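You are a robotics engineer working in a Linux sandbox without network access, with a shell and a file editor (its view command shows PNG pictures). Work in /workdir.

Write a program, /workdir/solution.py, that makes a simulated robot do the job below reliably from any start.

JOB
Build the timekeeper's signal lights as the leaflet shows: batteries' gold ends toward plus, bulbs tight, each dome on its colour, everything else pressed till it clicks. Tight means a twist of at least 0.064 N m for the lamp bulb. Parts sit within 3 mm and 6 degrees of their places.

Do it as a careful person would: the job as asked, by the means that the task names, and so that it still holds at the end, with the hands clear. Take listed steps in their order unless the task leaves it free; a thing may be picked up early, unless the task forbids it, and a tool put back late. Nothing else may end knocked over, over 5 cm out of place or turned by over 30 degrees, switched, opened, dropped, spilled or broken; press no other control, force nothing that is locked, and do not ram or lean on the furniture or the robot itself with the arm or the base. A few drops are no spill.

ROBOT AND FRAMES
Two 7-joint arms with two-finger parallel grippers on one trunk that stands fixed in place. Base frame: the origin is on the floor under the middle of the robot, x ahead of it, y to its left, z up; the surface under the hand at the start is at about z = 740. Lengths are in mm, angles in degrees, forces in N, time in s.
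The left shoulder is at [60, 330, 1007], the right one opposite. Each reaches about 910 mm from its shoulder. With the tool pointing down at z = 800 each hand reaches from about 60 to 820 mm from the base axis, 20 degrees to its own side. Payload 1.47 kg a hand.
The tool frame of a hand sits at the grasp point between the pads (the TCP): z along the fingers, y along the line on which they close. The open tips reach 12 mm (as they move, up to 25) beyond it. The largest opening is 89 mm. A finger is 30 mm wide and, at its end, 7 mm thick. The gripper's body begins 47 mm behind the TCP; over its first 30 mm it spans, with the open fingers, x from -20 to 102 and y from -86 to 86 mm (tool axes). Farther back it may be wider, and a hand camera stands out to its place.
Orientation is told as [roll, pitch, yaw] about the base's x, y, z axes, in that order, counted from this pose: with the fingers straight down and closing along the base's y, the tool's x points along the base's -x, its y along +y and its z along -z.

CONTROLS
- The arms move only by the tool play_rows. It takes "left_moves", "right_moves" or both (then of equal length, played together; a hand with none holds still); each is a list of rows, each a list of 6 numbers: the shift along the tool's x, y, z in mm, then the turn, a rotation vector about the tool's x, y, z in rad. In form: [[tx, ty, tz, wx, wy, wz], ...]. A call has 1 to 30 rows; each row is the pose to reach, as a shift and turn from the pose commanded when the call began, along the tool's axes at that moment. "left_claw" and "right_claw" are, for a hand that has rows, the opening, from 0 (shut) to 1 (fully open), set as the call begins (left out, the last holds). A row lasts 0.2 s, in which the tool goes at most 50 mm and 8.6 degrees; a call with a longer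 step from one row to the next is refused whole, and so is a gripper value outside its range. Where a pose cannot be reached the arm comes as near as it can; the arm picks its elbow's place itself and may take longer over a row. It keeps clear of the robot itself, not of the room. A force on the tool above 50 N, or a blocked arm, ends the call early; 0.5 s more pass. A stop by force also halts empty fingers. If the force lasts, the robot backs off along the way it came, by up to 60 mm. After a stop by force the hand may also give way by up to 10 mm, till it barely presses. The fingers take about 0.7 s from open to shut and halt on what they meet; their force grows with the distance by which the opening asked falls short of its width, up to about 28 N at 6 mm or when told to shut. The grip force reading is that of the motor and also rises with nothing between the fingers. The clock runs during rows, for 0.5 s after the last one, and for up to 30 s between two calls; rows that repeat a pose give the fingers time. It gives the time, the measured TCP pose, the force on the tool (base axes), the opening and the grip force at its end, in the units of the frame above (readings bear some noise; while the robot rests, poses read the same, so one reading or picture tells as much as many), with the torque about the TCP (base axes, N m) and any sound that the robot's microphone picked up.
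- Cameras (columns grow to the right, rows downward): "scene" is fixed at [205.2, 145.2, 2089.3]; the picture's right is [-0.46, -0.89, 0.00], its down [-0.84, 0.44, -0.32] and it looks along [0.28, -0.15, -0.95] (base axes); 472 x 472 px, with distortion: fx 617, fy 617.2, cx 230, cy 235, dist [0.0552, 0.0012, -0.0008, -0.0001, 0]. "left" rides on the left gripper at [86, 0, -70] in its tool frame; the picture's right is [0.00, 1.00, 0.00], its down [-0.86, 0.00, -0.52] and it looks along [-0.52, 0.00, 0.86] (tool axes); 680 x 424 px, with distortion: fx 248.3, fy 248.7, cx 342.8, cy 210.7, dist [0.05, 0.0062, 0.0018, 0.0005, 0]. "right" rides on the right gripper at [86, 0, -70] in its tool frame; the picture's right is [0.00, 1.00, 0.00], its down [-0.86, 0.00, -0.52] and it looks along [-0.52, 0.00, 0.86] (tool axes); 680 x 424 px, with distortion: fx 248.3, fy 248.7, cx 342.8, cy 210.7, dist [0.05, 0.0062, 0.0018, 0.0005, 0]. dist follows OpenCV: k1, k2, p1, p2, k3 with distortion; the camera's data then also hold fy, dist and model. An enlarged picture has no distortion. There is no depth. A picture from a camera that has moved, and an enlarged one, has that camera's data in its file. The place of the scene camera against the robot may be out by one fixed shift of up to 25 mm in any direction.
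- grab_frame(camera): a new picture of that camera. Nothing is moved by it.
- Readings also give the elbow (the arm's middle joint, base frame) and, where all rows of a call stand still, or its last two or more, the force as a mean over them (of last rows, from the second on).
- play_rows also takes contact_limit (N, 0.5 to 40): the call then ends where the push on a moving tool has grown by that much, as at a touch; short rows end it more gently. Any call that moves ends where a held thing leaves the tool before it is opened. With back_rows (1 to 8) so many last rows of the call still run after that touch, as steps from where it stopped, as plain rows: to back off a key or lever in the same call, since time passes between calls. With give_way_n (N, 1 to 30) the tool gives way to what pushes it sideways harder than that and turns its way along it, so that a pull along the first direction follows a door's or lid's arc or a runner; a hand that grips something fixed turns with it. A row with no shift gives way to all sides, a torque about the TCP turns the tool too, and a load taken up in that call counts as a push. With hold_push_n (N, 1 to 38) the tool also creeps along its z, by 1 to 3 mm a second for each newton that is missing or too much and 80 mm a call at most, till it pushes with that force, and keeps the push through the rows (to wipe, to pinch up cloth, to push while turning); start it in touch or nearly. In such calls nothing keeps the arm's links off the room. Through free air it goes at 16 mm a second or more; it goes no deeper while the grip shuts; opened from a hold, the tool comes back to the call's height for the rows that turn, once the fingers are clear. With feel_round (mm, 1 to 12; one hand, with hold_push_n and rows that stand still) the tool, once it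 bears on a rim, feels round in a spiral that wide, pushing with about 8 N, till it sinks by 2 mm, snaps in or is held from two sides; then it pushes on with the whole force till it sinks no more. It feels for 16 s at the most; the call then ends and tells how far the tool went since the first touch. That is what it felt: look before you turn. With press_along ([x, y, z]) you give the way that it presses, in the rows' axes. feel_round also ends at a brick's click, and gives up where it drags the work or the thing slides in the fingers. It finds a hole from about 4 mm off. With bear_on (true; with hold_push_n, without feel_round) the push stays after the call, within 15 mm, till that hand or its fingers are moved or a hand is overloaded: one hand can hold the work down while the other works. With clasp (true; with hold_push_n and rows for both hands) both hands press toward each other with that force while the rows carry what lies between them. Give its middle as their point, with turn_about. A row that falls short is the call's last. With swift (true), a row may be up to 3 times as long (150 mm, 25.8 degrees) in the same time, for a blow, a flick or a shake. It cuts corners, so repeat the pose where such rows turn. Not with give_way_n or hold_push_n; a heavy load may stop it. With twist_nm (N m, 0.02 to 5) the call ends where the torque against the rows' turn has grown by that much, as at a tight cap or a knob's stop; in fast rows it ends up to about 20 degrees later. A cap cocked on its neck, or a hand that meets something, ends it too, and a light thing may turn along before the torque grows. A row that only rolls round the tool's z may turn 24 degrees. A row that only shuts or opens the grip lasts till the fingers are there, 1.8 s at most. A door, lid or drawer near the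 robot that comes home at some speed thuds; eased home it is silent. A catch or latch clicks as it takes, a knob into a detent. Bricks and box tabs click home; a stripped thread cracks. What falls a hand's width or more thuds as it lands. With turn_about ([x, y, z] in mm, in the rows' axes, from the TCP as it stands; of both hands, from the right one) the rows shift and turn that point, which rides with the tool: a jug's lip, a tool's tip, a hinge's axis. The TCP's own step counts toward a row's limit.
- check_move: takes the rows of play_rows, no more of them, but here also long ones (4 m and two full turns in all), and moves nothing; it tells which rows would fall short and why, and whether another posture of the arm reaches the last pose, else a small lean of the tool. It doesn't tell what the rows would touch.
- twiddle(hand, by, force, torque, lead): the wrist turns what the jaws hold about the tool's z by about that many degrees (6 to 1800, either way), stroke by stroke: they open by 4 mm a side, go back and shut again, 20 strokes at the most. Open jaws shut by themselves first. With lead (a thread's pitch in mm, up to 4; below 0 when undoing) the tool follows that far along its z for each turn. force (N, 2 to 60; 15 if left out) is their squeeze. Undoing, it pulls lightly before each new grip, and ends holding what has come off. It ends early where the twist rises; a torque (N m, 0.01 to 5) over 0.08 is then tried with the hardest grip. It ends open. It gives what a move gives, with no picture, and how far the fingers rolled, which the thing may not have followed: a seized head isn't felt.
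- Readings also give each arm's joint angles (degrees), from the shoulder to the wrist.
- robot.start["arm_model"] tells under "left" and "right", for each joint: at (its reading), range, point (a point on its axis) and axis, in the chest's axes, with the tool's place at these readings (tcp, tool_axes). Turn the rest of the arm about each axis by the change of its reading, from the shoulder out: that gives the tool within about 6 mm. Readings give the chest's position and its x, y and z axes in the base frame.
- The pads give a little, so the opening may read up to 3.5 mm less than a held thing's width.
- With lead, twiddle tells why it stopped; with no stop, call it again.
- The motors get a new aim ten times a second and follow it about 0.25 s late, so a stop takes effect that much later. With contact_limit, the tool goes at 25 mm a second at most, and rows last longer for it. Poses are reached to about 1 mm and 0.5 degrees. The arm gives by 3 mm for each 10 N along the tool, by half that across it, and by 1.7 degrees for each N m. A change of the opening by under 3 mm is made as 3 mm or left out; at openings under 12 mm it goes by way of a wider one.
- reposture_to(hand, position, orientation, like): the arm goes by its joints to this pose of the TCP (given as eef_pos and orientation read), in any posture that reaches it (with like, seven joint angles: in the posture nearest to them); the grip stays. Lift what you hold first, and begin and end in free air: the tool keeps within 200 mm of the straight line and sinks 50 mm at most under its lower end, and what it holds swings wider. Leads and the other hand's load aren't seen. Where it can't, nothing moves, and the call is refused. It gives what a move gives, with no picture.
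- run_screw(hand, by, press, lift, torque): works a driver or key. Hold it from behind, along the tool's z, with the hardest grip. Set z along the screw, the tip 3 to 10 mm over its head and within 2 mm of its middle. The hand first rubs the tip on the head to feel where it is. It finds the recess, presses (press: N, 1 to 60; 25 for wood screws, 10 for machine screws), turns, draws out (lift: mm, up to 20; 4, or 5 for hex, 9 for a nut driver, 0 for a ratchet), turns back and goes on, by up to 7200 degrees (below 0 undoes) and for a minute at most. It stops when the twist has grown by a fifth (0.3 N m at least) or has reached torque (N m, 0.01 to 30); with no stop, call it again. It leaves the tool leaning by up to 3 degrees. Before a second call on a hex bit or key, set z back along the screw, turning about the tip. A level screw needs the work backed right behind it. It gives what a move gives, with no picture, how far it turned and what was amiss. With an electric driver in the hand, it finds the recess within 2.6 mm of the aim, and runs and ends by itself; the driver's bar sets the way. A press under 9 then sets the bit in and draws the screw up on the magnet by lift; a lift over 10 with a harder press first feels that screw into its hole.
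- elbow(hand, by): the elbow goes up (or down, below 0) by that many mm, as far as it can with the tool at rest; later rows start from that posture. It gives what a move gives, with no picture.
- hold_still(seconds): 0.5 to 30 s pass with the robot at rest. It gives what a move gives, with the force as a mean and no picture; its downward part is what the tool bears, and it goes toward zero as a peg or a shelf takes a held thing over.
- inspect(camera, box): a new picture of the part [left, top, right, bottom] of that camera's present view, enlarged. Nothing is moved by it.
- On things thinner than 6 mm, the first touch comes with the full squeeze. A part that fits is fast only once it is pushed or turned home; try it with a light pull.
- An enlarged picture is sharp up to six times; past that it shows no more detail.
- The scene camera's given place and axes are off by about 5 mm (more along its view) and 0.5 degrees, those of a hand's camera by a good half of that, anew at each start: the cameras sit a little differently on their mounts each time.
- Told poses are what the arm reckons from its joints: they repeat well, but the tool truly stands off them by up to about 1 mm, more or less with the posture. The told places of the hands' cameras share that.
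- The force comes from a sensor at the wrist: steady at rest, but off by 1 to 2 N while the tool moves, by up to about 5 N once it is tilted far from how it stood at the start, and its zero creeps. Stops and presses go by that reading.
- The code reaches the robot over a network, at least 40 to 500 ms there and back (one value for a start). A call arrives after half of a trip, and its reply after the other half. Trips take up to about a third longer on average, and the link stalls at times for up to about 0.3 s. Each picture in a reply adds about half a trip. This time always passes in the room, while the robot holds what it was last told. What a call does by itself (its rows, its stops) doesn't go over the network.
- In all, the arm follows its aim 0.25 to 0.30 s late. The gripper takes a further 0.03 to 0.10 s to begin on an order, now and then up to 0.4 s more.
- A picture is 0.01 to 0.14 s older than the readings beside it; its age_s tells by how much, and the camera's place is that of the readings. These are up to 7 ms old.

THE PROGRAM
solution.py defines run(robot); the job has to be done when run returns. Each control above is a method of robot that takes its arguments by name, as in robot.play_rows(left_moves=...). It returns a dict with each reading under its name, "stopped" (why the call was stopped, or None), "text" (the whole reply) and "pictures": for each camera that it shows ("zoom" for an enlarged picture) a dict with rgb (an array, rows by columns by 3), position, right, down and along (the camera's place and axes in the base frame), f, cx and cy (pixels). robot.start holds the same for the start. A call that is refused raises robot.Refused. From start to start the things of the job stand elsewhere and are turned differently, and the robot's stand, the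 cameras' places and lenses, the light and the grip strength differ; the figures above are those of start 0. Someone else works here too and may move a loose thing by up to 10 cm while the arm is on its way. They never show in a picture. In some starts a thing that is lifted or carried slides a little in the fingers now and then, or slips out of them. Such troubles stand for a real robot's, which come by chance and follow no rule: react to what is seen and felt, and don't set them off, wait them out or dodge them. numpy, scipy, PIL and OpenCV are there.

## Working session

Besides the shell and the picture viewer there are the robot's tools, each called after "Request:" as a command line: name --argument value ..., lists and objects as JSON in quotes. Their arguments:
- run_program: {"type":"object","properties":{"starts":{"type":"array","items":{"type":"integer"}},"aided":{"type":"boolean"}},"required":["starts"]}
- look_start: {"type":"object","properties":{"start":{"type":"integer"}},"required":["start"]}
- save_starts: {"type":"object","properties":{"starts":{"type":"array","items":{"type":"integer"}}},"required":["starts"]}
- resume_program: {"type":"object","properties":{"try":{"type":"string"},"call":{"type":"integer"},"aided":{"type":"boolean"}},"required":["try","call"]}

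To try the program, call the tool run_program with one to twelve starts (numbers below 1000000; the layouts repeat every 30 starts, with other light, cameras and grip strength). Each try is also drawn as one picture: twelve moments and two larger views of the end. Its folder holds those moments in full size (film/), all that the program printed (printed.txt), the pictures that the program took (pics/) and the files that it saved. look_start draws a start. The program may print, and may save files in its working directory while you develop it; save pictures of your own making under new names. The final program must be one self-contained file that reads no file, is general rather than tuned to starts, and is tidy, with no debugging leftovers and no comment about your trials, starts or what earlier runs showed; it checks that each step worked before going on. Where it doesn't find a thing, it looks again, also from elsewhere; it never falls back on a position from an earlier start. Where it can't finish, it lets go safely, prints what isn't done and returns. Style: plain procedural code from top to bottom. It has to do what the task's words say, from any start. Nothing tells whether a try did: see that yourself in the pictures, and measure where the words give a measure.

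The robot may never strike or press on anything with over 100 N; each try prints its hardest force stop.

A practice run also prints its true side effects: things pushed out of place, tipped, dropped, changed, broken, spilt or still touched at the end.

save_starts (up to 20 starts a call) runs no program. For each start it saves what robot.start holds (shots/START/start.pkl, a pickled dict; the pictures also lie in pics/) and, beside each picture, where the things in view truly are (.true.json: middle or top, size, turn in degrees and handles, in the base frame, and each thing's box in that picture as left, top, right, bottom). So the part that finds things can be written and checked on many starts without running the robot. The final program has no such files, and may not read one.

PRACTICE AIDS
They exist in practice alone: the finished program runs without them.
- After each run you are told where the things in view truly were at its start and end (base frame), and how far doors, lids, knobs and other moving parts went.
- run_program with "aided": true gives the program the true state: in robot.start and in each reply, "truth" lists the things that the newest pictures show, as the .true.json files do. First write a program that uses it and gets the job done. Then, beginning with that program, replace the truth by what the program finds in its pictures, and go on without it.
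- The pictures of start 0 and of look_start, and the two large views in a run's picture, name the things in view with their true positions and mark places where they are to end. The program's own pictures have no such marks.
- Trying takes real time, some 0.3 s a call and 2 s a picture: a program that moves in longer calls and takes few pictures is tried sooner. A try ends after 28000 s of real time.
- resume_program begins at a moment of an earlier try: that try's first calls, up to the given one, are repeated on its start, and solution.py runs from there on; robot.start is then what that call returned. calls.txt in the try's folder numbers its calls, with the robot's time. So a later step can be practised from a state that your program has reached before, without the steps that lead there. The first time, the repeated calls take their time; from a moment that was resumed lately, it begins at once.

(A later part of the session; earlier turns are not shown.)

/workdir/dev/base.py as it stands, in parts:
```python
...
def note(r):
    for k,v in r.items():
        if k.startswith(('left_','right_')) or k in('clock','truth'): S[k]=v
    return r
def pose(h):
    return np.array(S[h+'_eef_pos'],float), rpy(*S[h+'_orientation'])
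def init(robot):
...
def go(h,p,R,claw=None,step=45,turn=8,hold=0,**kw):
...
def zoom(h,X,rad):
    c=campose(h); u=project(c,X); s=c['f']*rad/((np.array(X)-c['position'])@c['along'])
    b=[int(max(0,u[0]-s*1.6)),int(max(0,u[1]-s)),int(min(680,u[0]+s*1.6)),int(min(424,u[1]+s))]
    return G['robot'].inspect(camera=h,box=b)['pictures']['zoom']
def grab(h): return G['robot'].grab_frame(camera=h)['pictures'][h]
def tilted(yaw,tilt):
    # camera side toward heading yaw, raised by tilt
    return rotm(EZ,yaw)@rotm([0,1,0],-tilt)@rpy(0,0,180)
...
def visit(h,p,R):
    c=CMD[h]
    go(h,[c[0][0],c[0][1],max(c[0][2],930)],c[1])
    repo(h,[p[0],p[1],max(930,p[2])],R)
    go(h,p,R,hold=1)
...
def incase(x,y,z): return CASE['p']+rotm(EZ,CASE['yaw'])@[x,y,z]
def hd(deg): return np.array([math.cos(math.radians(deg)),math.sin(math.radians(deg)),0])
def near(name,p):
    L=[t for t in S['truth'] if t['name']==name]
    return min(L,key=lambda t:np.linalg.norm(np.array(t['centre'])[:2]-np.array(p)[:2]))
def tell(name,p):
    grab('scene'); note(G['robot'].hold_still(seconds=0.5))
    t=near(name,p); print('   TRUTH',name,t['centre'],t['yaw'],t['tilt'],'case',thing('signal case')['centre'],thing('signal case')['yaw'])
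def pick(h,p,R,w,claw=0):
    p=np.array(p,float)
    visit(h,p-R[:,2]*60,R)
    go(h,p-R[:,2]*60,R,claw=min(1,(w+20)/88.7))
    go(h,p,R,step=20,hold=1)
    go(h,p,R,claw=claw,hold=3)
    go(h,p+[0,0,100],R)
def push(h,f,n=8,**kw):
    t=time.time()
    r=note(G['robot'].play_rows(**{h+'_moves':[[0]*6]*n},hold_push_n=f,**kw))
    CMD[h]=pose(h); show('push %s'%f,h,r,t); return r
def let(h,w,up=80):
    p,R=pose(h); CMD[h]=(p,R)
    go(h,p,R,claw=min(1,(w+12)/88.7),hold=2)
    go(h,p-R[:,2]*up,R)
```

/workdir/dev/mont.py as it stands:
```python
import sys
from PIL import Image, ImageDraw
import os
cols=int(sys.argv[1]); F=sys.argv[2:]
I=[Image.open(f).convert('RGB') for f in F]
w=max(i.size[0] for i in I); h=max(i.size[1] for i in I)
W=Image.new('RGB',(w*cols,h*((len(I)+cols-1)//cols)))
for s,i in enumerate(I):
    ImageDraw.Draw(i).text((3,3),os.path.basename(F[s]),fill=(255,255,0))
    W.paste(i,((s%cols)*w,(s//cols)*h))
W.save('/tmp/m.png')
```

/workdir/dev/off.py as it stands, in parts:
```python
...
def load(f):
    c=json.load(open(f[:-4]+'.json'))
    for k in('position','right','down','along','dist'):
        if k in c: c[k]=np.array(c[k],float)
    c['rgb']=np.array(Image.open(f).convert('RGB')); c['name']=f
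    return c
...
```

View /tmp/m1.png

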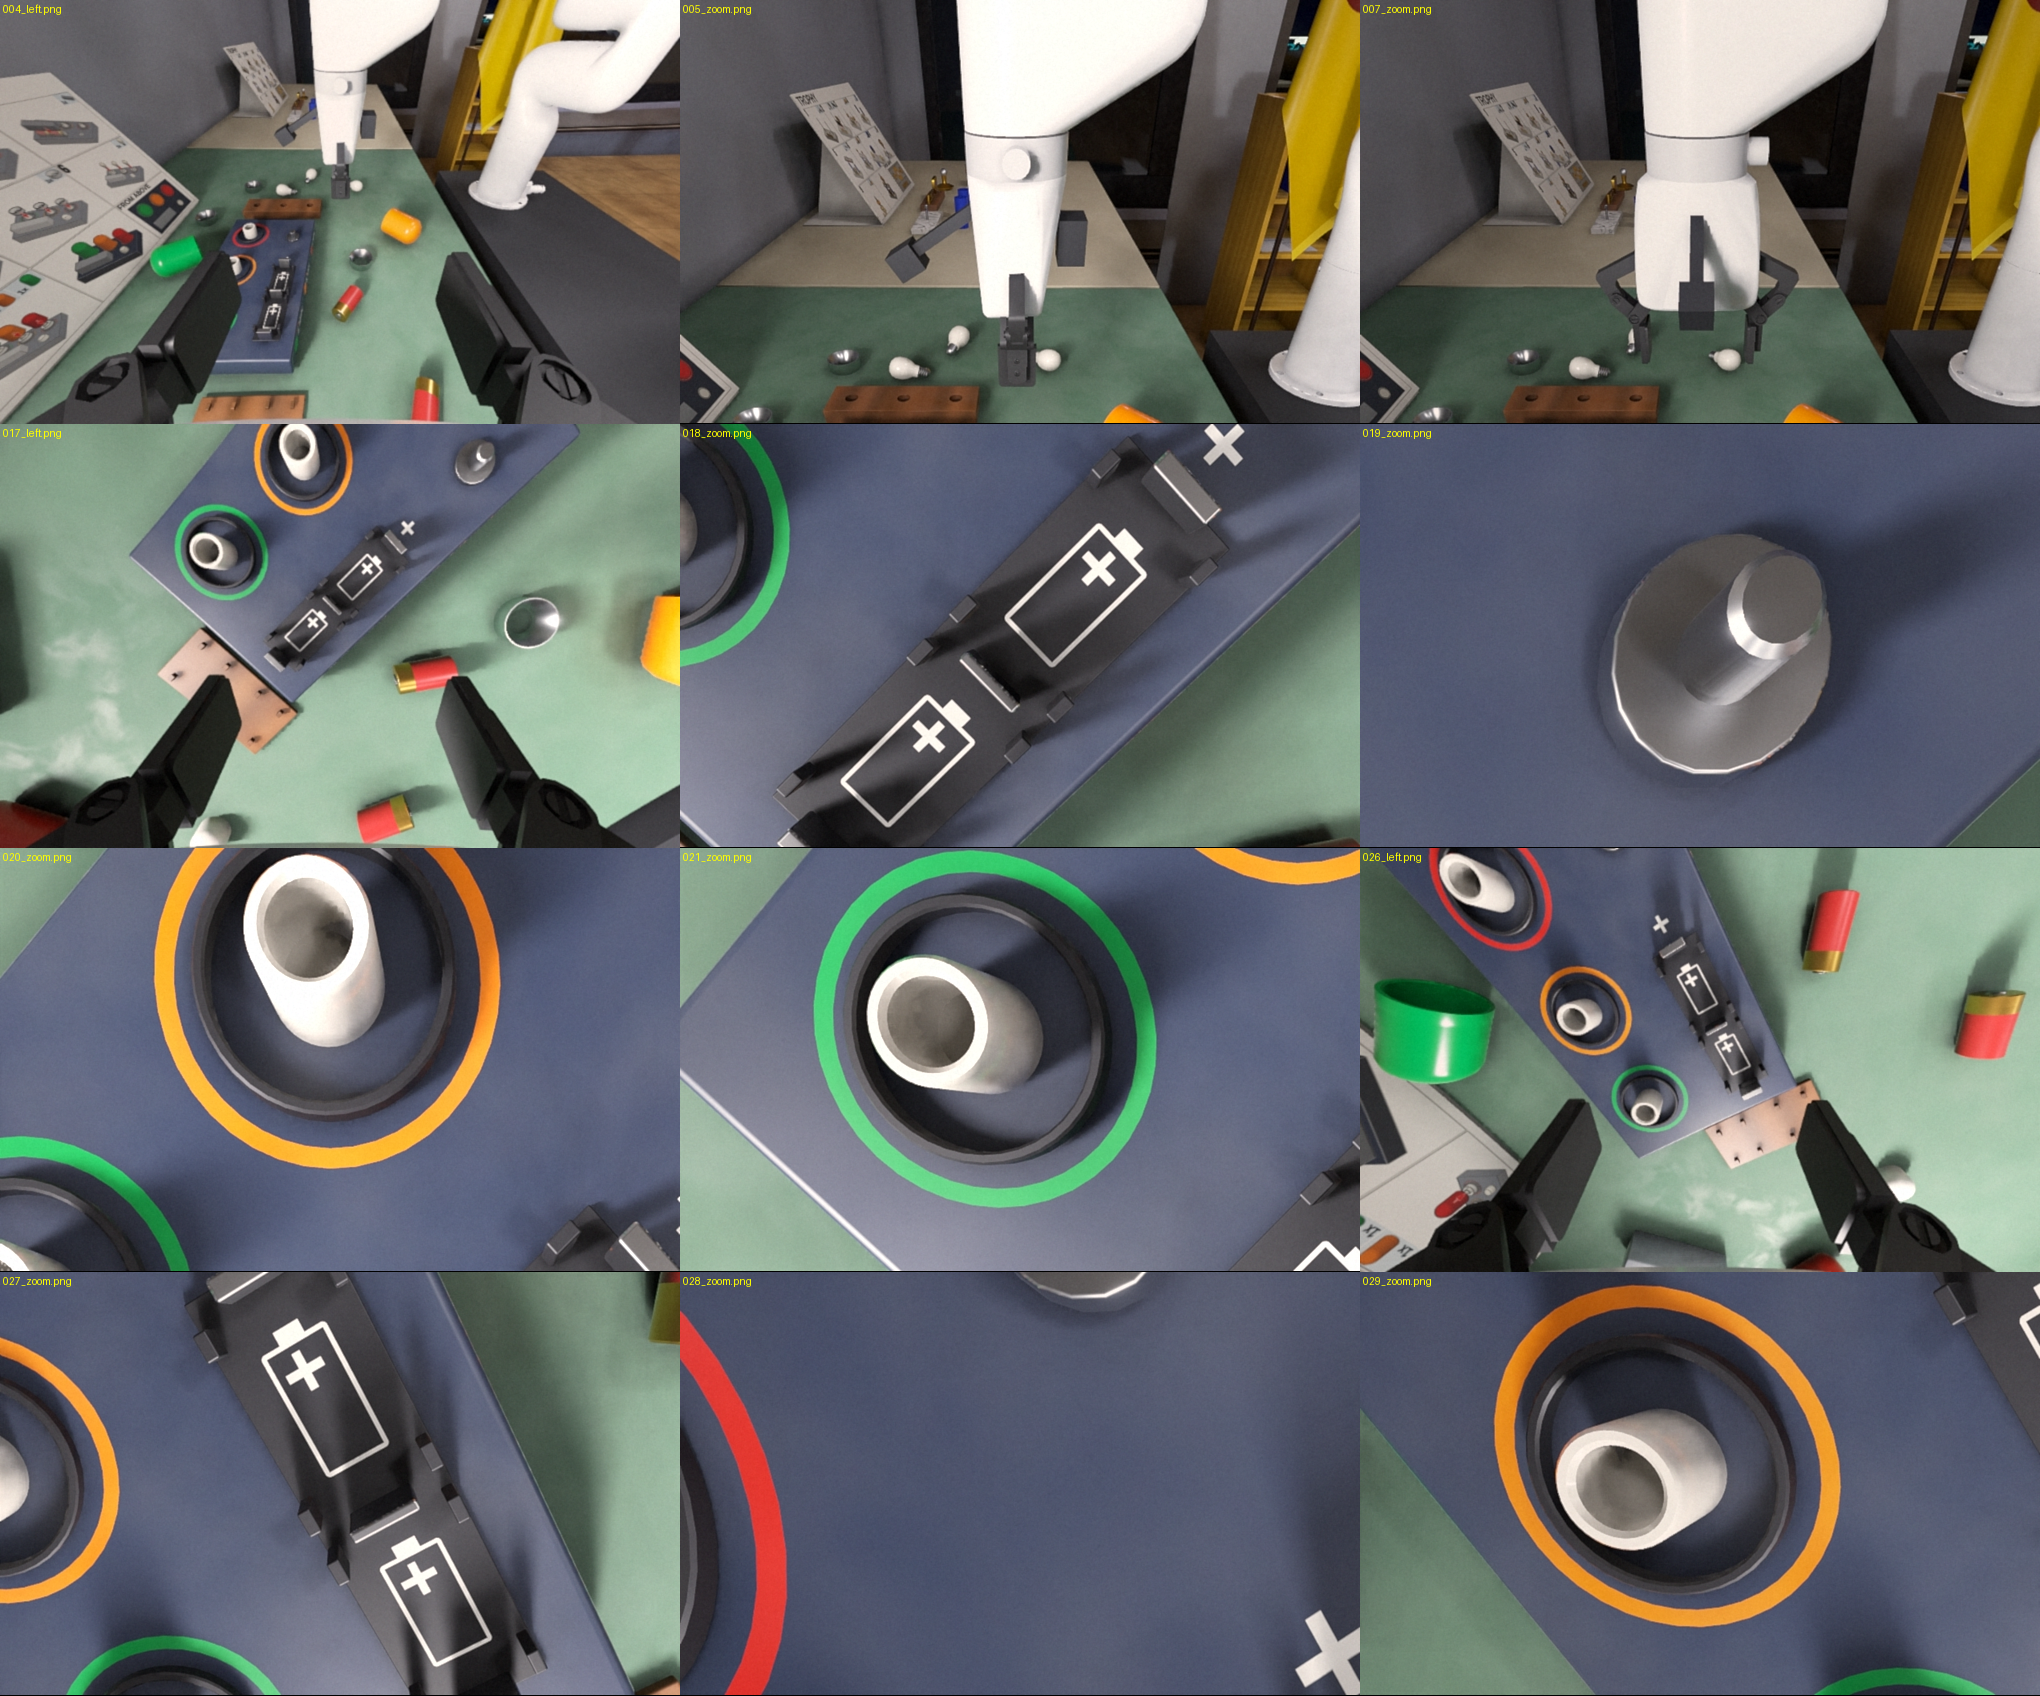

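View /tmp/m2.png

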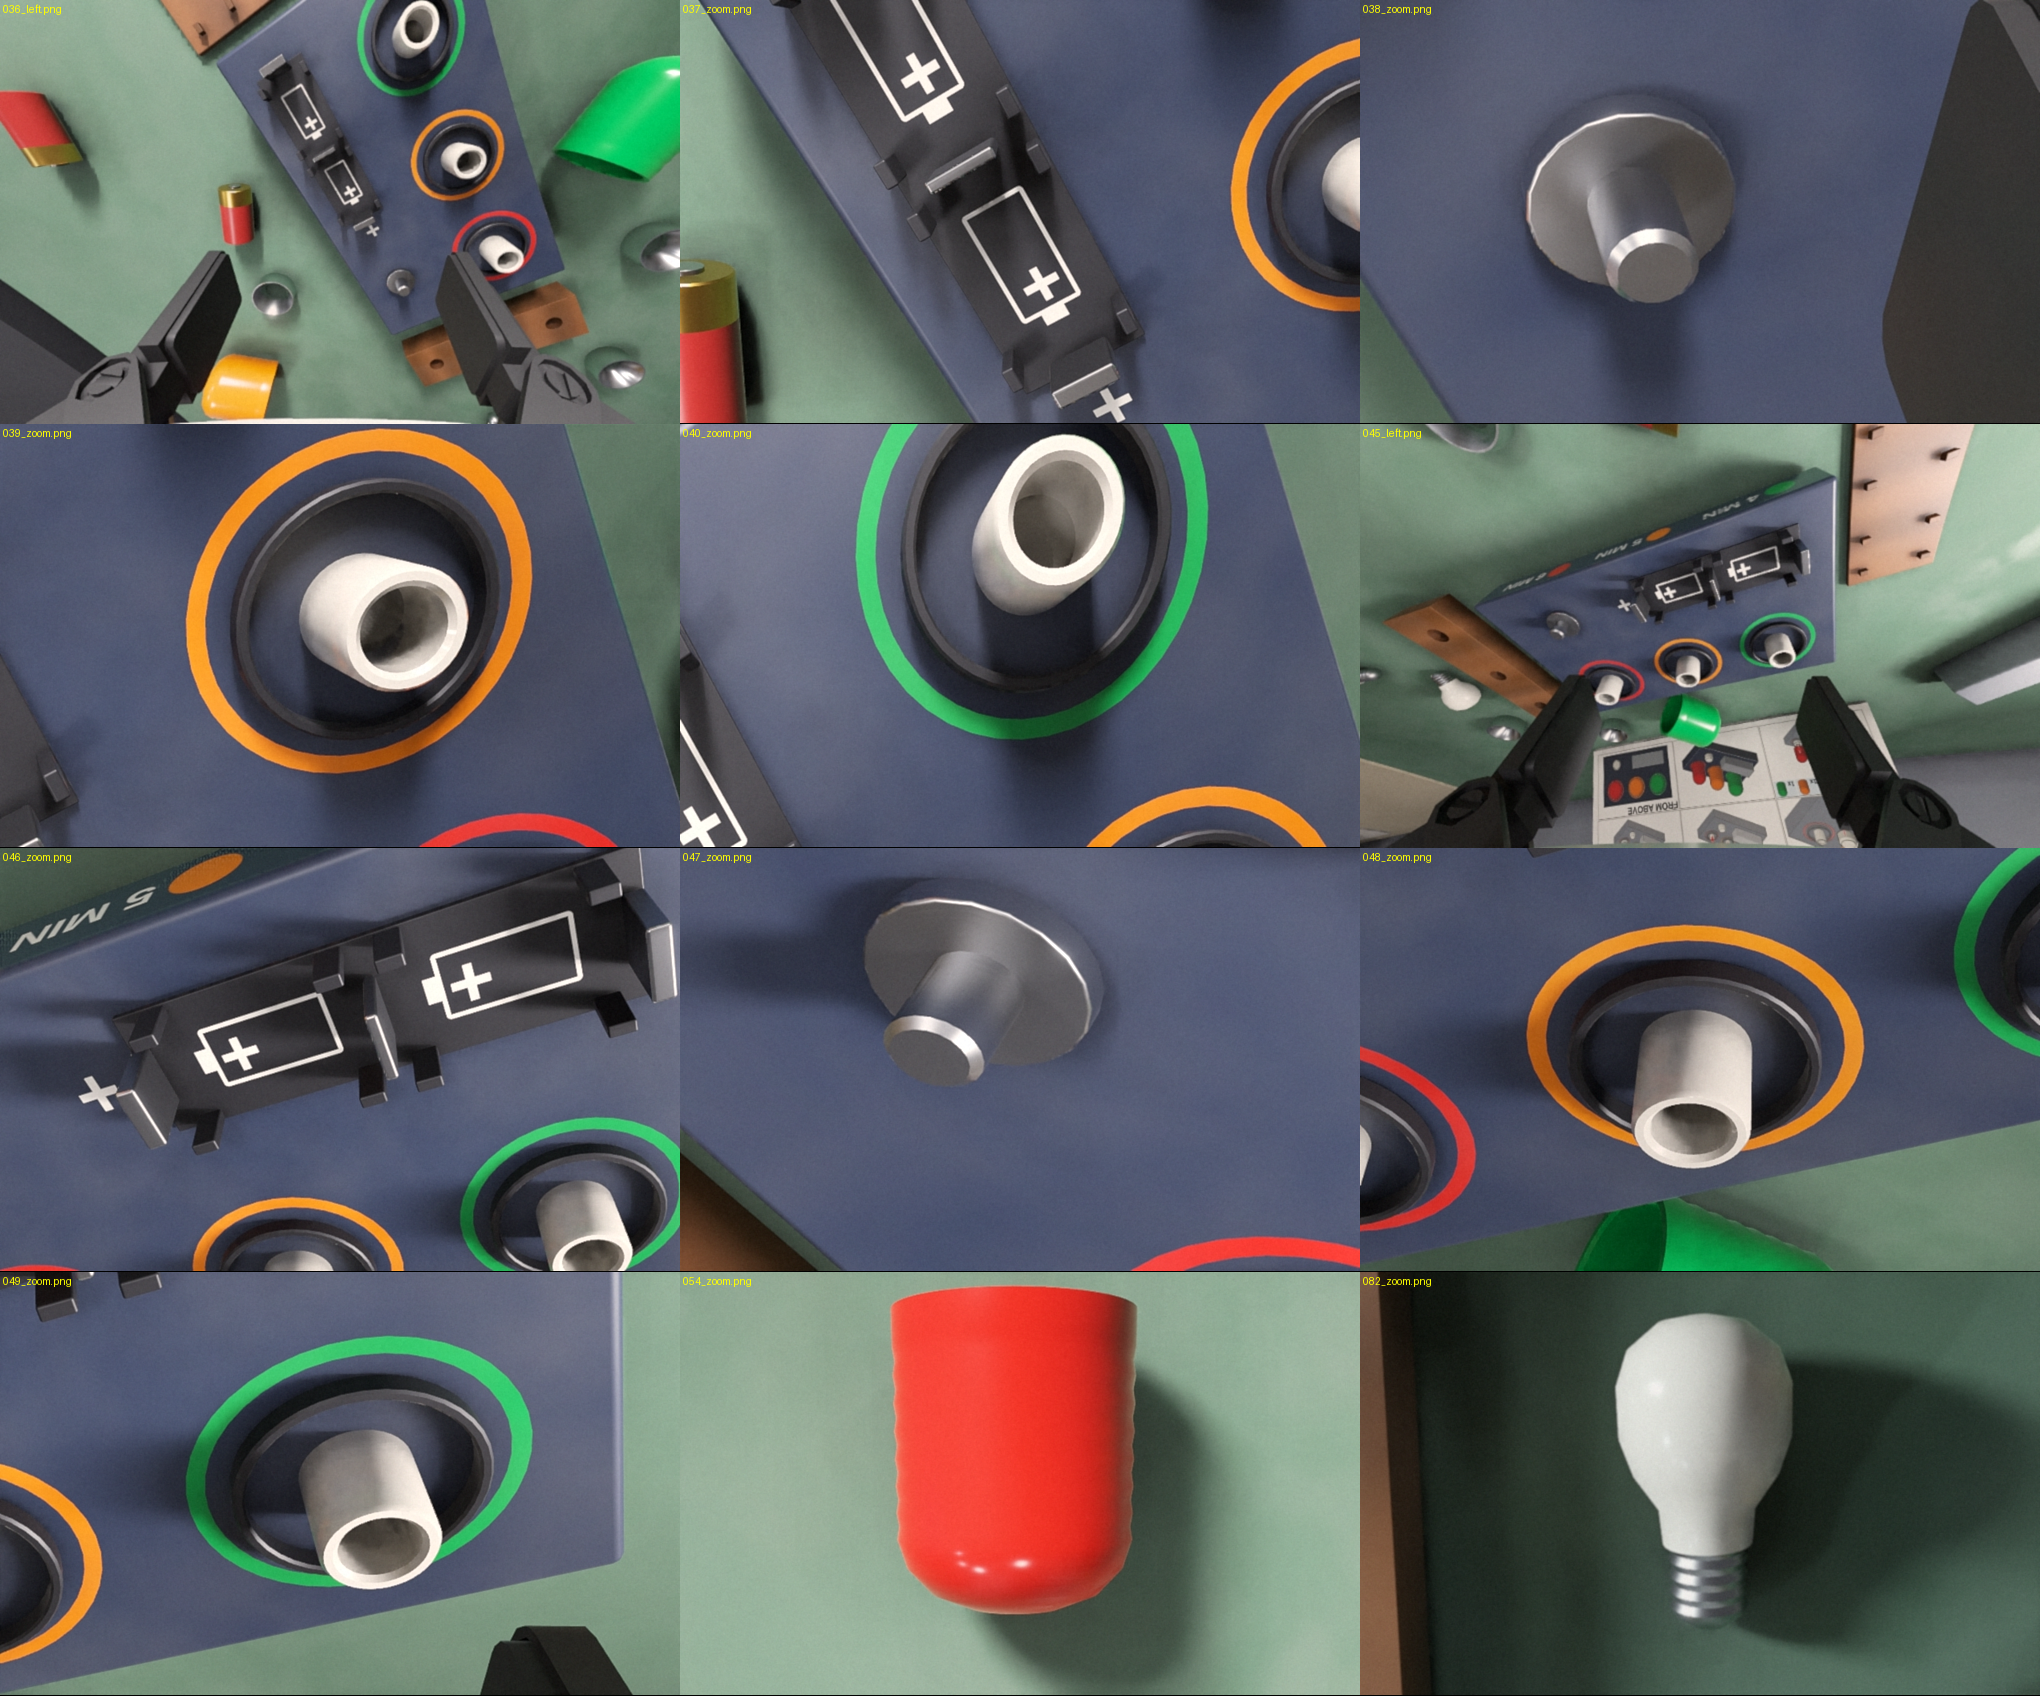

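```bash
cd /workdir; cat dev/base.py > solution.py; cat >> solution.py <<'E'
def run(robot):
    init(robot); h='right'
    p,R=pose(h); go(h,p+[0,0,100],R)
    grab('scene'); note(robot.hold_still(seconds=0.5))
    t=near('amber dome',[327,-171]); print(t)
    o=hd(t['yaw']); c=np.array(t['centre'],float)
    R=tilted(t['yaw']+180,-30); g=c+o*0; p=g-R[:,2]*8
    pick(h,p,R,54); zoom(h,CMD[h][0]+R[:,2]*8,70)
    R2=tilted(20,60); g2=incase(82,34.6,778+33.5)
    visit(h,g2-R2[:,2]*8+[0,0,70],R2); zoom(h,g2+[0,0,40],90)
    go(h,g2-R2[:,2]*8+[0,0,20],R2,step=15,hold=1); zoom(h,g2,90)
    go(h,g2-R2[:,2]*8+[0,0,-2],R2,step=2,contact_limit=5); grab(h)
    tell('amber dome',g2)
    let(h,54); tell('amber dome',g2)
    R=tilted(0,0); top=incase(82,34.6,778+67)
    visit(h,top+[0,0,50],R); zoom(h,top-[0,0,40],70)
    go(h,top+[0,0,50],R,claw=0,hold=3)
    go(h,top+[0,0,20],R,step=2,contact_limit=3)
    for f in (8,16,24,32,38):
        push(h,f,n=4,give_way_n=2)
    p,R=pose(h); go(h,p+[0,0,50],R); tell('amber dome',g2); zoom(h,top-[0,0,40],70)
E
grep -n "" runs/009_start0/calls.txt | tail -8 | cut -c1-160
```

```text
188:188 295.7 s play_rows
189:189 298.7 s reposture_to
190:190 299.9 s play_rows
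191:191 300.0 s inspect
192:192 301.1 s play_rows
193:193 348.7 s twiddle
194:194 348.8 s grab_frame
195:195 349.9 s hold_still
```

Request:
resume_program --try "runs/009_start0" --call 195 --aided true

```text
start 0: the program ran to its end; ended at 402 s after 40 calls; force stops 0; side effects: none; picture: runs/010_start0/film.png
truly, at the start (base frame, mm): signal case middle [583.0, -53.0, 769.0], turned -91.0 degrees; lamp reflector middle [682.0, -356.0, 748.0], turned 145.0 degrees; lamp reflector middle [415.0, -102.0, 748.0], turned 172.0 degrees; lamp reflector middle [744.0, -224.0, 748.0], turned 76.0 degrees; thick battery middle [440.0, -11.0, 753.0], turned 57.0 degrees; thick battery middle [358.0, 111.0, 753.0], turned -111.0 degrees; battery cover middle [731.0, 246.0, 756.0], turned -51.0 degrees; lamp bulb middle [418.0, -362.0, 752.0], turned -90.0 degrees; lamp bulb middle [539.0, -407.0, 752.0], turned 72.0 degrees; lamp bulb middle [590.0, -332.0, 752.0], turned -179.0 degrees; green dome middle [730.0, -93.0, 767.0], turned -145.0 degrees; amber dome middle [327.0, -171.0, 767.0], turned -44.0 degrees; red dome middle [585.0, 344.0, 767.0], turned 18.0 degrees; button cap middle [461.0, 251.0, 750.0], turned 151.0 degrees; battery rest middle [548.0, 128.0, 745.0], turned -90.0 degrees; bulb holder middle [583.0, -257.0, 750.0], turned -90.0 degrees
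truly, at the end (base frame, mm): signal case middle [583.0, -53.0, 769.0], turned -91.0 degrees; lamp reflector middle [618.0, 29.0, 786.0], turned 127.0 degrees; lamp reflector middle [617.0, -54.0, 786.0], turned 78.0 degrees; battery cover middle [540.0, -2.0, 795.0], turned -91.0 degrees; lamp bulb middle [418.0, -362.0, 752.0], turned -90.0 degrees; lamp bulb middle [539.0, -407.0, 752.0], turned 72.0 degrees; green dome middle [730.0, -93.0, 767.0], turned -145.0 degrees; amber dome middle [616.0, -136.0, 811.0], turned -160.0 degrees; red dome middle [585.0, 344.0, 767.0], turned 18.0 degrees; button cap middle [538.0, -127.0, 792.0], turned 60.0 degrees; bulb holder middle [583.0, -257.0, 750.0], turned -90.0 degrees; leaflet middle [892.0, -88.0, 873.0], turned -90.0 degrees; battery rest middle [548.0, 128.0, 745.0], turned -90.0 degrees; blue club t-shirt middle [438.0, 634.0, 781.0], its own corners (two of the hem, then the upper outer ends) [[302.0, 678.0, 742.0], [438.0, 652.0, 741.0], [352.0, 557.0, 743.0], [368.0, 713.0, 741.0]], the middle of its top edge [578.0, 625.0, 749.0], 13% lying open
5, 0.04] op 54.1 28.6 [] t 371.7 5.8
go [ 609.6 -138.2  835.5] right -> [608.8, -137.9, 835.0] [-0.1, 60.0, -160.0] F [-0.1, -0.1, 0.0] [-0.02, 0.11, 0.04] op 54.1 27.6 [] t 373.4 2.9
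go [ 609.6 -138.2  813.5] right -> [609.5, -137.6, 814.9] [-0.3, 60.3, -160.2] F [-0.5, -0.2, 3.3] [0.07, 0.09, 0.06] op 54.1 26.9 [] t 376.4 4.5
   TRUTH amber dome [617.0, -136.0, 812.0] -160.0 0 case [583.0, -53.0, 769.0] -91.0
go [ 609.5 -137.6  814.9] right -> [609.4, -137.2, 813.2] [0.4, 59.9, -159.6] F [-0.3, 0.0, 0.4] [-0.03, 0.1, 0.02] op 65.6 0.0 [] t 379.2 1.4
go [ 544.3 -161.5  854.5] right -> [544.1, -161.8, 852.8] [0.4, 59.9, -159.7] F [0.1, 0.0, -0.1] [-0.01, 0.07, 0.04] op 65.6 0.0 [] t 380.3 1.0
   TRUTH amber dome [616.0, -136.0, 811.0] -160.0 0 case [583.0, -53.0, 769.0] -91.0
go [ 544.3 -161.5  930. ] right -> [544.7, -161.7, 928.8] [-0.3, 60.1, -160.3] F [-0.3, -0.1, -0.1] [0.01, 0.05, 0.05] op 65.6 0.1 [] t 382.6 1.2
ik [18. 25.  2. 90. -1. 65. 20.] 0.0
repo [ 616.1 -135.8  930. ] right -> [615.6, -136.1, 929.0] [-0.1, -0.2, 180.0] F [0.3, -0.1, -0.4] [0.0, 0.05, 0.0] op 65.6 0.0 [] t 385.7 2.3
go [ 616.1 -135.8  895. ] right -> [615.9, -135.7, 894.6] [-0.1, -0.2, -180.0] F [0.0, -0.5, -0.4] [0.06, 0.0, 0.0] op 65.6 0.1 [] t 386.9 1.4
go [ 616.1 -135.8  895. ] right -> [615.9, -135.6, 894.8] [-0.1, -0.1, -180.0] F [0.0, -0.4, -0.2] [0.04, 0.0, 0.0] op 0.0 22.4 [] t 388.8 1.8
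go [ 616.1 -135.8  865. ] right -> [616.2, -136.1, 868.8] [-0.1, -0.2, -180.0] F [-0.2, -0.3, 0.4] [0.01, 0.01, 0.01] op 0.0 23.3 ['stopped in row 15 (right hand): the force on the tool changed by as much as was asked; the'] t 392.4 4.5
push 8 right -> [616.3, -136.1, 868.8] [-0.2, 0.1, -180.0] F [-3.0, -1.5, 8.4] [0.0, 0.06, 0.01] op 0.0 22.3 [] t 393.9 3.6
push 16 right -> [616.0, -136.2, 868.7] [-0.3, 0.4, -180.0] F [-4.0, -2.1, 14.5] [0.04, 0.1, 0.03] op 0.0 21.8 [] t 395.3 3.8
push 24 right -> [615.8, -136.3, 868.7] [-0.5, 1.1, -179.9] F [-2.0, -1.3, 22.9] [0.01, 0.09, 0.04] op 0.0 21.6 [] t 396.7 3.8
push 32 right -> [615.7, -136.1, 868.6] [-0.7, 1.5, -179.9] F [-3.6, -1.3, 30.3] [0.03, 0.13, 0.04] op 0.0 21.3 [] t 398.2 3.5
push 38 right -> [615.7, -136.2, 868.6] [-0.9, 1.6, -179.9] F [-2.4, -1.1, 37.1] [0.05, 0.08, -0.01] op 0.0 22.1 [] t 399.6 4.6
go [ 615.7 -136.2  918.6] right -> [608.2, -138.5, 888.9] [-0.2, -0.4, -179.9] F [-0.1, -0.3, 0.1] [0.03, -0.01, 0.01] op 0.0 22.3 [] t 400.8 3.1
   TRUTH amber dome [616.0, -136.0, 811.0] -160.0 0 case [583.0, -53.0, 769.0] -91.0
```

```bash
cd /workdir; cut -c1-260 runs/010_start0/printed.txt | head -20; ls runs/010_start0/pics runs/003_start0/pics runs/004_start0/pics runs/005_start0/pics pics | tr '\n' ' '; python3 dev/mont.py 3 runs/010_start0/pics/*zoom.png runs/010_start0/pics/*right.png
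```

```text
go [ 615.5 -134.8  927.9] right -> [615.0, -134.9, 928.7] [0.4, 0.3, 69.4] F [-0.1, -0.1, -0.5] [0.01, 0.0, -0.01] op 41.1 0.0 [] t 351.8 0.9
{'name': 'amber dome', 'centre': [327.0, -171.0, 767.0], 'size': [54.0, 54.0, 67.0], 'yaw': -44.0, 'tilt': 90, 'foot_top_z': [740.0, 794.0]}
go [ 615.5 -134.8  930. ] right -> [615.0, -135.0, 930.3] [0.5, 0.3, 69.4] F [-0.1, 0.0, -0.4] [-0.01, -0.02, -0.01] op 41.1 0.0 [] t 353.8 0.7
ik [ 41. -29.  15. 153. -26.  62. -69.] 0.0
repo [ 302.5 -147.4  930. ] right -> [302.7, -147.1, 930.0] [-0.2, -29.8, -44.0] F [0.1, -0.2, 0.0] [0.01, 0.01, 0.03] op 41.1 0.1 [] t 358.4 3.7
go [ 302.5 -147.4  825.9] right -> [302.3, -147.2, 825.6] [-0.2, -29.8, -44.0] F [-0.1, -0.3, 0.2] [0.04, -0.01, 0.04] op 41.1 0.1 [] t 359.9 1.5
go [ 302.5 -147.4  825.9] right -> [302.2, -147.1, 825.7] [-0.1, -29.8, -44.0] F [0.0, -0.1, 0.2] [0.01, 0.02, 0.02] op 74.5 0.1 [] t 361.1 1.0
go [ 324.1 -168.2  773.9] right -> [323.9, -167.7, 773.3] [-0.2, -29.8, -43.9] F [-0.1, 0.0, 0.2] [-0.01, 0.0, 0.02] op 74.5 0.1 [] t 362.7 1.2
go [ 324.1 -168.2  773.9] right -> [323.9, -167.6, 773.5] [-0.1, -29.8, -43.9] F [-0.1, -0.3, 0.1] [0.04, -0.01, 0.04] op 54.1 27.5 [] t 364.5 2.1
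go [ 324.1 -168.2  873.9] right -> [323.6, -167.9, 873.5] [-0.1, -29.8, -43.9] F [-0.1, -0.2, -0.4] [0.0, -0.01, 0.03] op 54.1 27.8 [] t 365.9 1.7
go [ 324.1 -168.2  930. ] right -> [323.3, -168.3, 930.0] [-0.1, -29.8, -44.0] F [0.1, 0.1, -0.3] [-0.03, 0.0, 0.01] op 54.1 27.8 [] t 367.1 1.3
ik [ 15.  16.   4. 142.  -1. -38.  -1.] 0.0
refused it found no way there; nothing moved
go [ 609.6 -138.2  885.5] right -> [609.9, -137.8, 884.8] [-0.1, 60.1, -160.2] F [-0.2, -0.2, -0.4] [-0.01, 0.05, 0.04] op 54.1 28.6 [] t 371.7 5.8
go [ 609.6 -138.2  835.5] right -> [608.8, -137.9, 835.0] [-0.1, 60.0, -160.0] F [-0.1, -0.1, 0.0] [-0.02, 0.11, 0.04] op 54.1 27.6 [] t 373.4 2.9
go [ 609.6 -138.2  813.5] right -> [609.5, -137.6, 814.9] [-0.3, 60.3, -160.2] F [-0.5, -0.2, 3.3] [0.07, 0.09, 0.06] op 54.1 26.9 [] t 376.4 4.5
   TRUTH amber dome [617.0, -136.0, 812.0] -160.0 0 case [583.0, -53.0, 769.0] -91.0
go [ 609.5 -137.6  814.9] right -> [609.4, -137.2, 813.2] [0.4, 59.9, -159.6] F [-0.3, 0.0, 0.4] [-0.03, 0.1, 0.02] op 65.6 0.0 [] t 379.2 1.4
go [ 544.3 -161.5  854.5] right -> [544.1, -161.8, 852.8] [0.4, 59.9, -159.7] F [0.1, 0.0, -0.1] [-0.01, 0.07, 0.04] op 65.6 0.0 [] t 380.3 1.0
   TRUTH amber dome [616.0, -136.0, 811.0] -160.0 0 case [583.0, -53.0, 769.0] -91.0
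pics:  runs/003_start0/pics: 000_left.json 000_left.png 000_right.json 000_right.png 000_scene.json 000_scene.png 001_zoom.json 001_zoom.png 002_zoom.json 002_zoom.png 003_zoom.json 003_zoom.png 004_zoom.json 004_zoom.png 005_zoom.json 005_zoom.png 006_zoom.json 006_zoom.png 007_zoom.json 007_zoom.png 008_zoom.json 008_zoom.png 009_zoom.json 009_zoom.png  runs/004_start0/pics: 000_left.json 000_left.png 000_right.json 000_right.png 000_scene.json 000_scene.png 003_right.json 003_right.png 004_zoom.json 004_zoom.png 007_right.json 007_right.png 008_zoom.json 008_zoom.png 010_right.json 010_right.png 011_zoom.json 011_zoom.png 012_zoom.json 012_zoom.png  runs/005_start0/pics: 000_left.json 000_left.png 000_right.json 000_right.png 000_scene.json 000_scene.png 006_left.json 006_left.png 008_left.json 008_left.png 011_left.json 011_left.png 012_zoom.json 012_zoom.png 013_zoom.json 013_zoom.png 015_left.json 015_left.png 016_zoom.json 016_zoom.png 017_zoom.json 017_zoom.png 020_zoom.json 020_zoom.png 021_right.json 021_right.png 023_zoom.json 023_zoom.png 024_right.json 024_right.png 027_zoom.json 027_zoom.png 028_zoom.json 028_zoom.png  runs/010_start0/pics: 236_scene.json 236_scene.png 245_zoom.json 245_zoom.png 250_zoom.json 250_zoom.png 252_zoom.json 252_zoom.png 254_right.json 254_right.png 255_scene.json 255_scene.png 259_scene.json 259_scene.png 264_zoom.json 264_zoom.png 274_scene.json 274_scene.png 276_zoom.json 276_zoom.png 
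```

View /tmp/m.png

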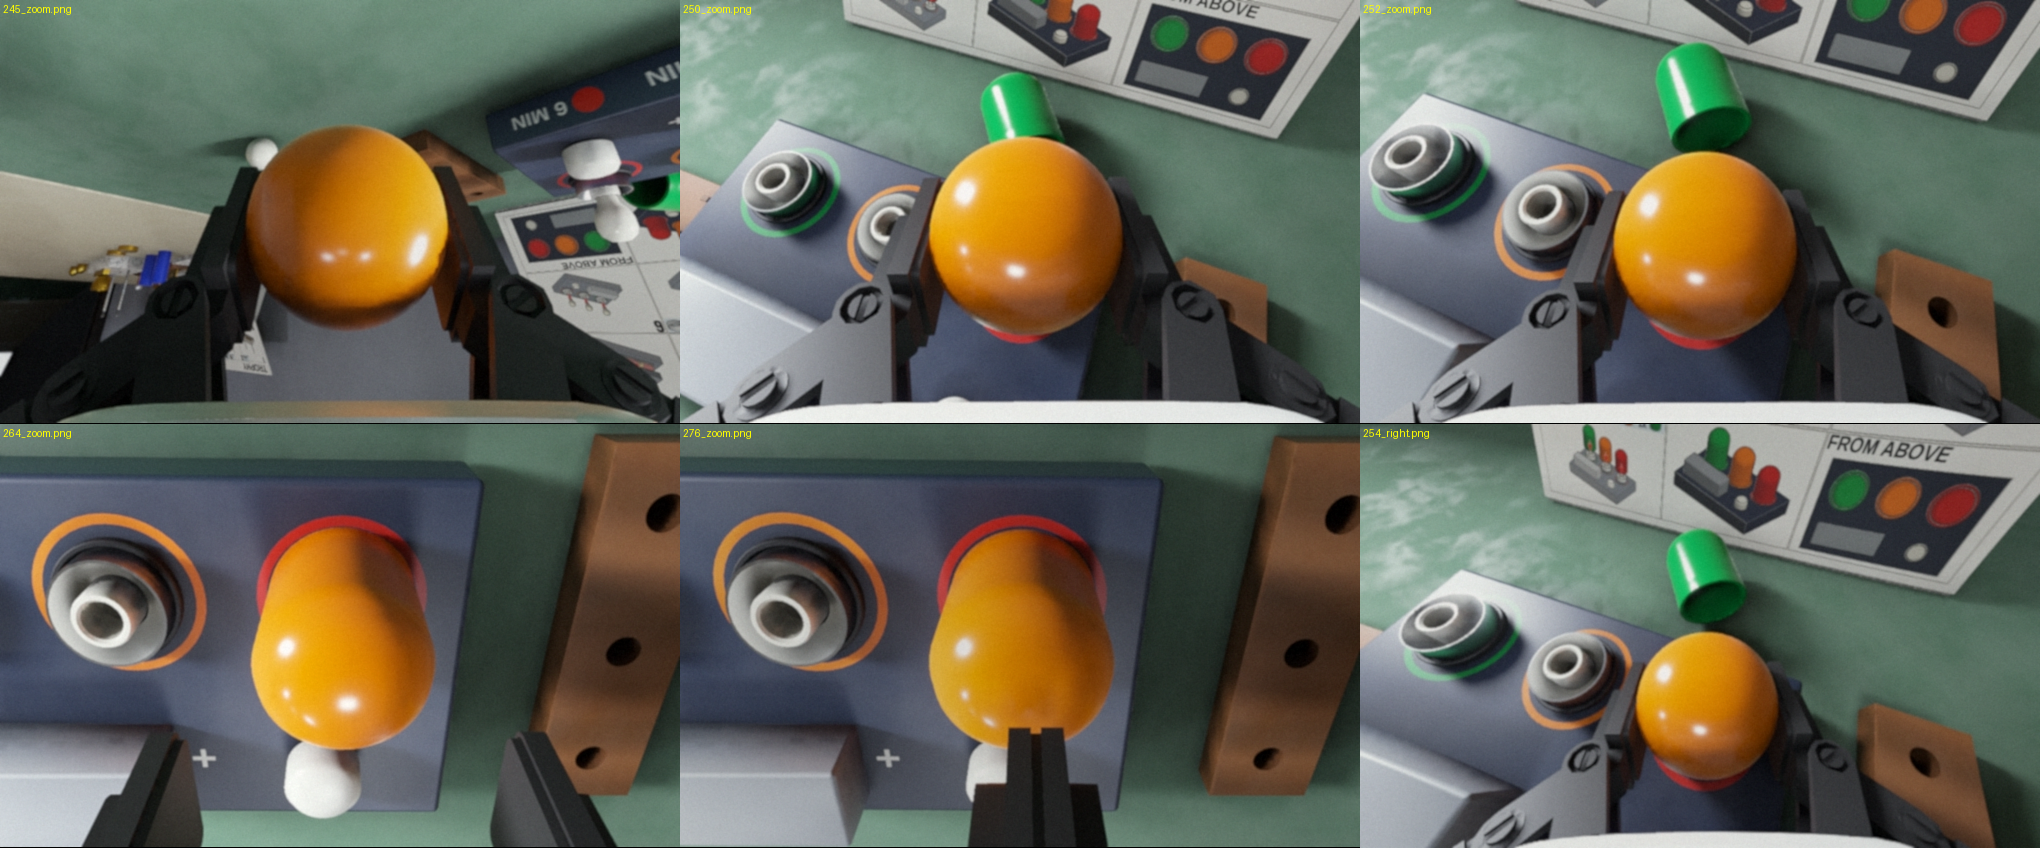

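```bash
cd /workdir; python3 dev/mont.py 3 runs/003_start0/pics/00[1-9]_zoom.png; cp /tmp/m.png /tmp/m1.png; python3 dev/mont.py 2 runs/004_start0/pics/*zoom.png; python3 - <<'E'
import pickle
s=pickle.load(open('/workdir/shots/0/start.pkl','rb'))
print(s['arm_model']['left']['range'],s['arm_model']['right']['range']); print(s.keys()); print(s['text'][:1500])
E
```

```text
[[-175.0, 175.0], [-116.0, 118.0], [-175.0, 175.0], [-3.0, 181.0], [-175.0, 175.0], [-95.0, 178.0], [-175.0, 175.0]] [[-175.0, 175.0], [-116.0, 118.0], [-175.0, 175.0], [-3.0, 181.0], [-175.0, 175.0], [-95.0, 178.0], [-175.0, 175.0]]
dict_keys(['stopped', 'text', 'clock', 'left_eef_pos', 'left_orientation', 'left_ft_force', 'left_ft_torque', 'left_opening', 'left_finger_force', 'left_joint angles', 'left_elbow', 'right_eef_pos', 'right_orientation', 'right_ft_force', 'right_ft_torque', 'right_opening', 'right_finger_force', 'right_joint angles', 'right_elbow', 'chest position', 'chest axes', 'pictures', 'arm_model'])
clock: 0.0
left_eef_pos: [444.1, 131.1, 1022.2]
left_orientation: [-0.1, 0.0, -0.1]
left_ft_force: [0.0, 0.0, 0.0]
left_ft_torque: [0.0, 0.0, 0.0]
left_opening: 88.7
left_finger_force: 0.1
left_joint angles: [47.6, -9.3, -18.8, 117.4, -3.1, 71.5, -150.1]
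left_elbow: [73.9, 340.2, 1304.0]
right_eef_pos: [419.1, -195.0, 1034.7]
right_orientation: [0.0, 0.1, 0.0]
right_ft_force: [0.0, 0.0, 0.0]
right_ft_torque: [0.0, 0.0, 0.0]
right_opening: 88.7
right_finger_force: 0.0
right_joint angles: [80.5, -30.4, -48.2, 123.4, -22.6, 78.9, -138.9]
right_elbow: [78.9, -453.1, 1277.1]
chest position: [0.1, -0.1, 1007.0]
chest axes: [[1.0, -0.0004, 0.0], [0.0004, 1.0, 0.0], [0.0, 0.0, 1.0]]
```

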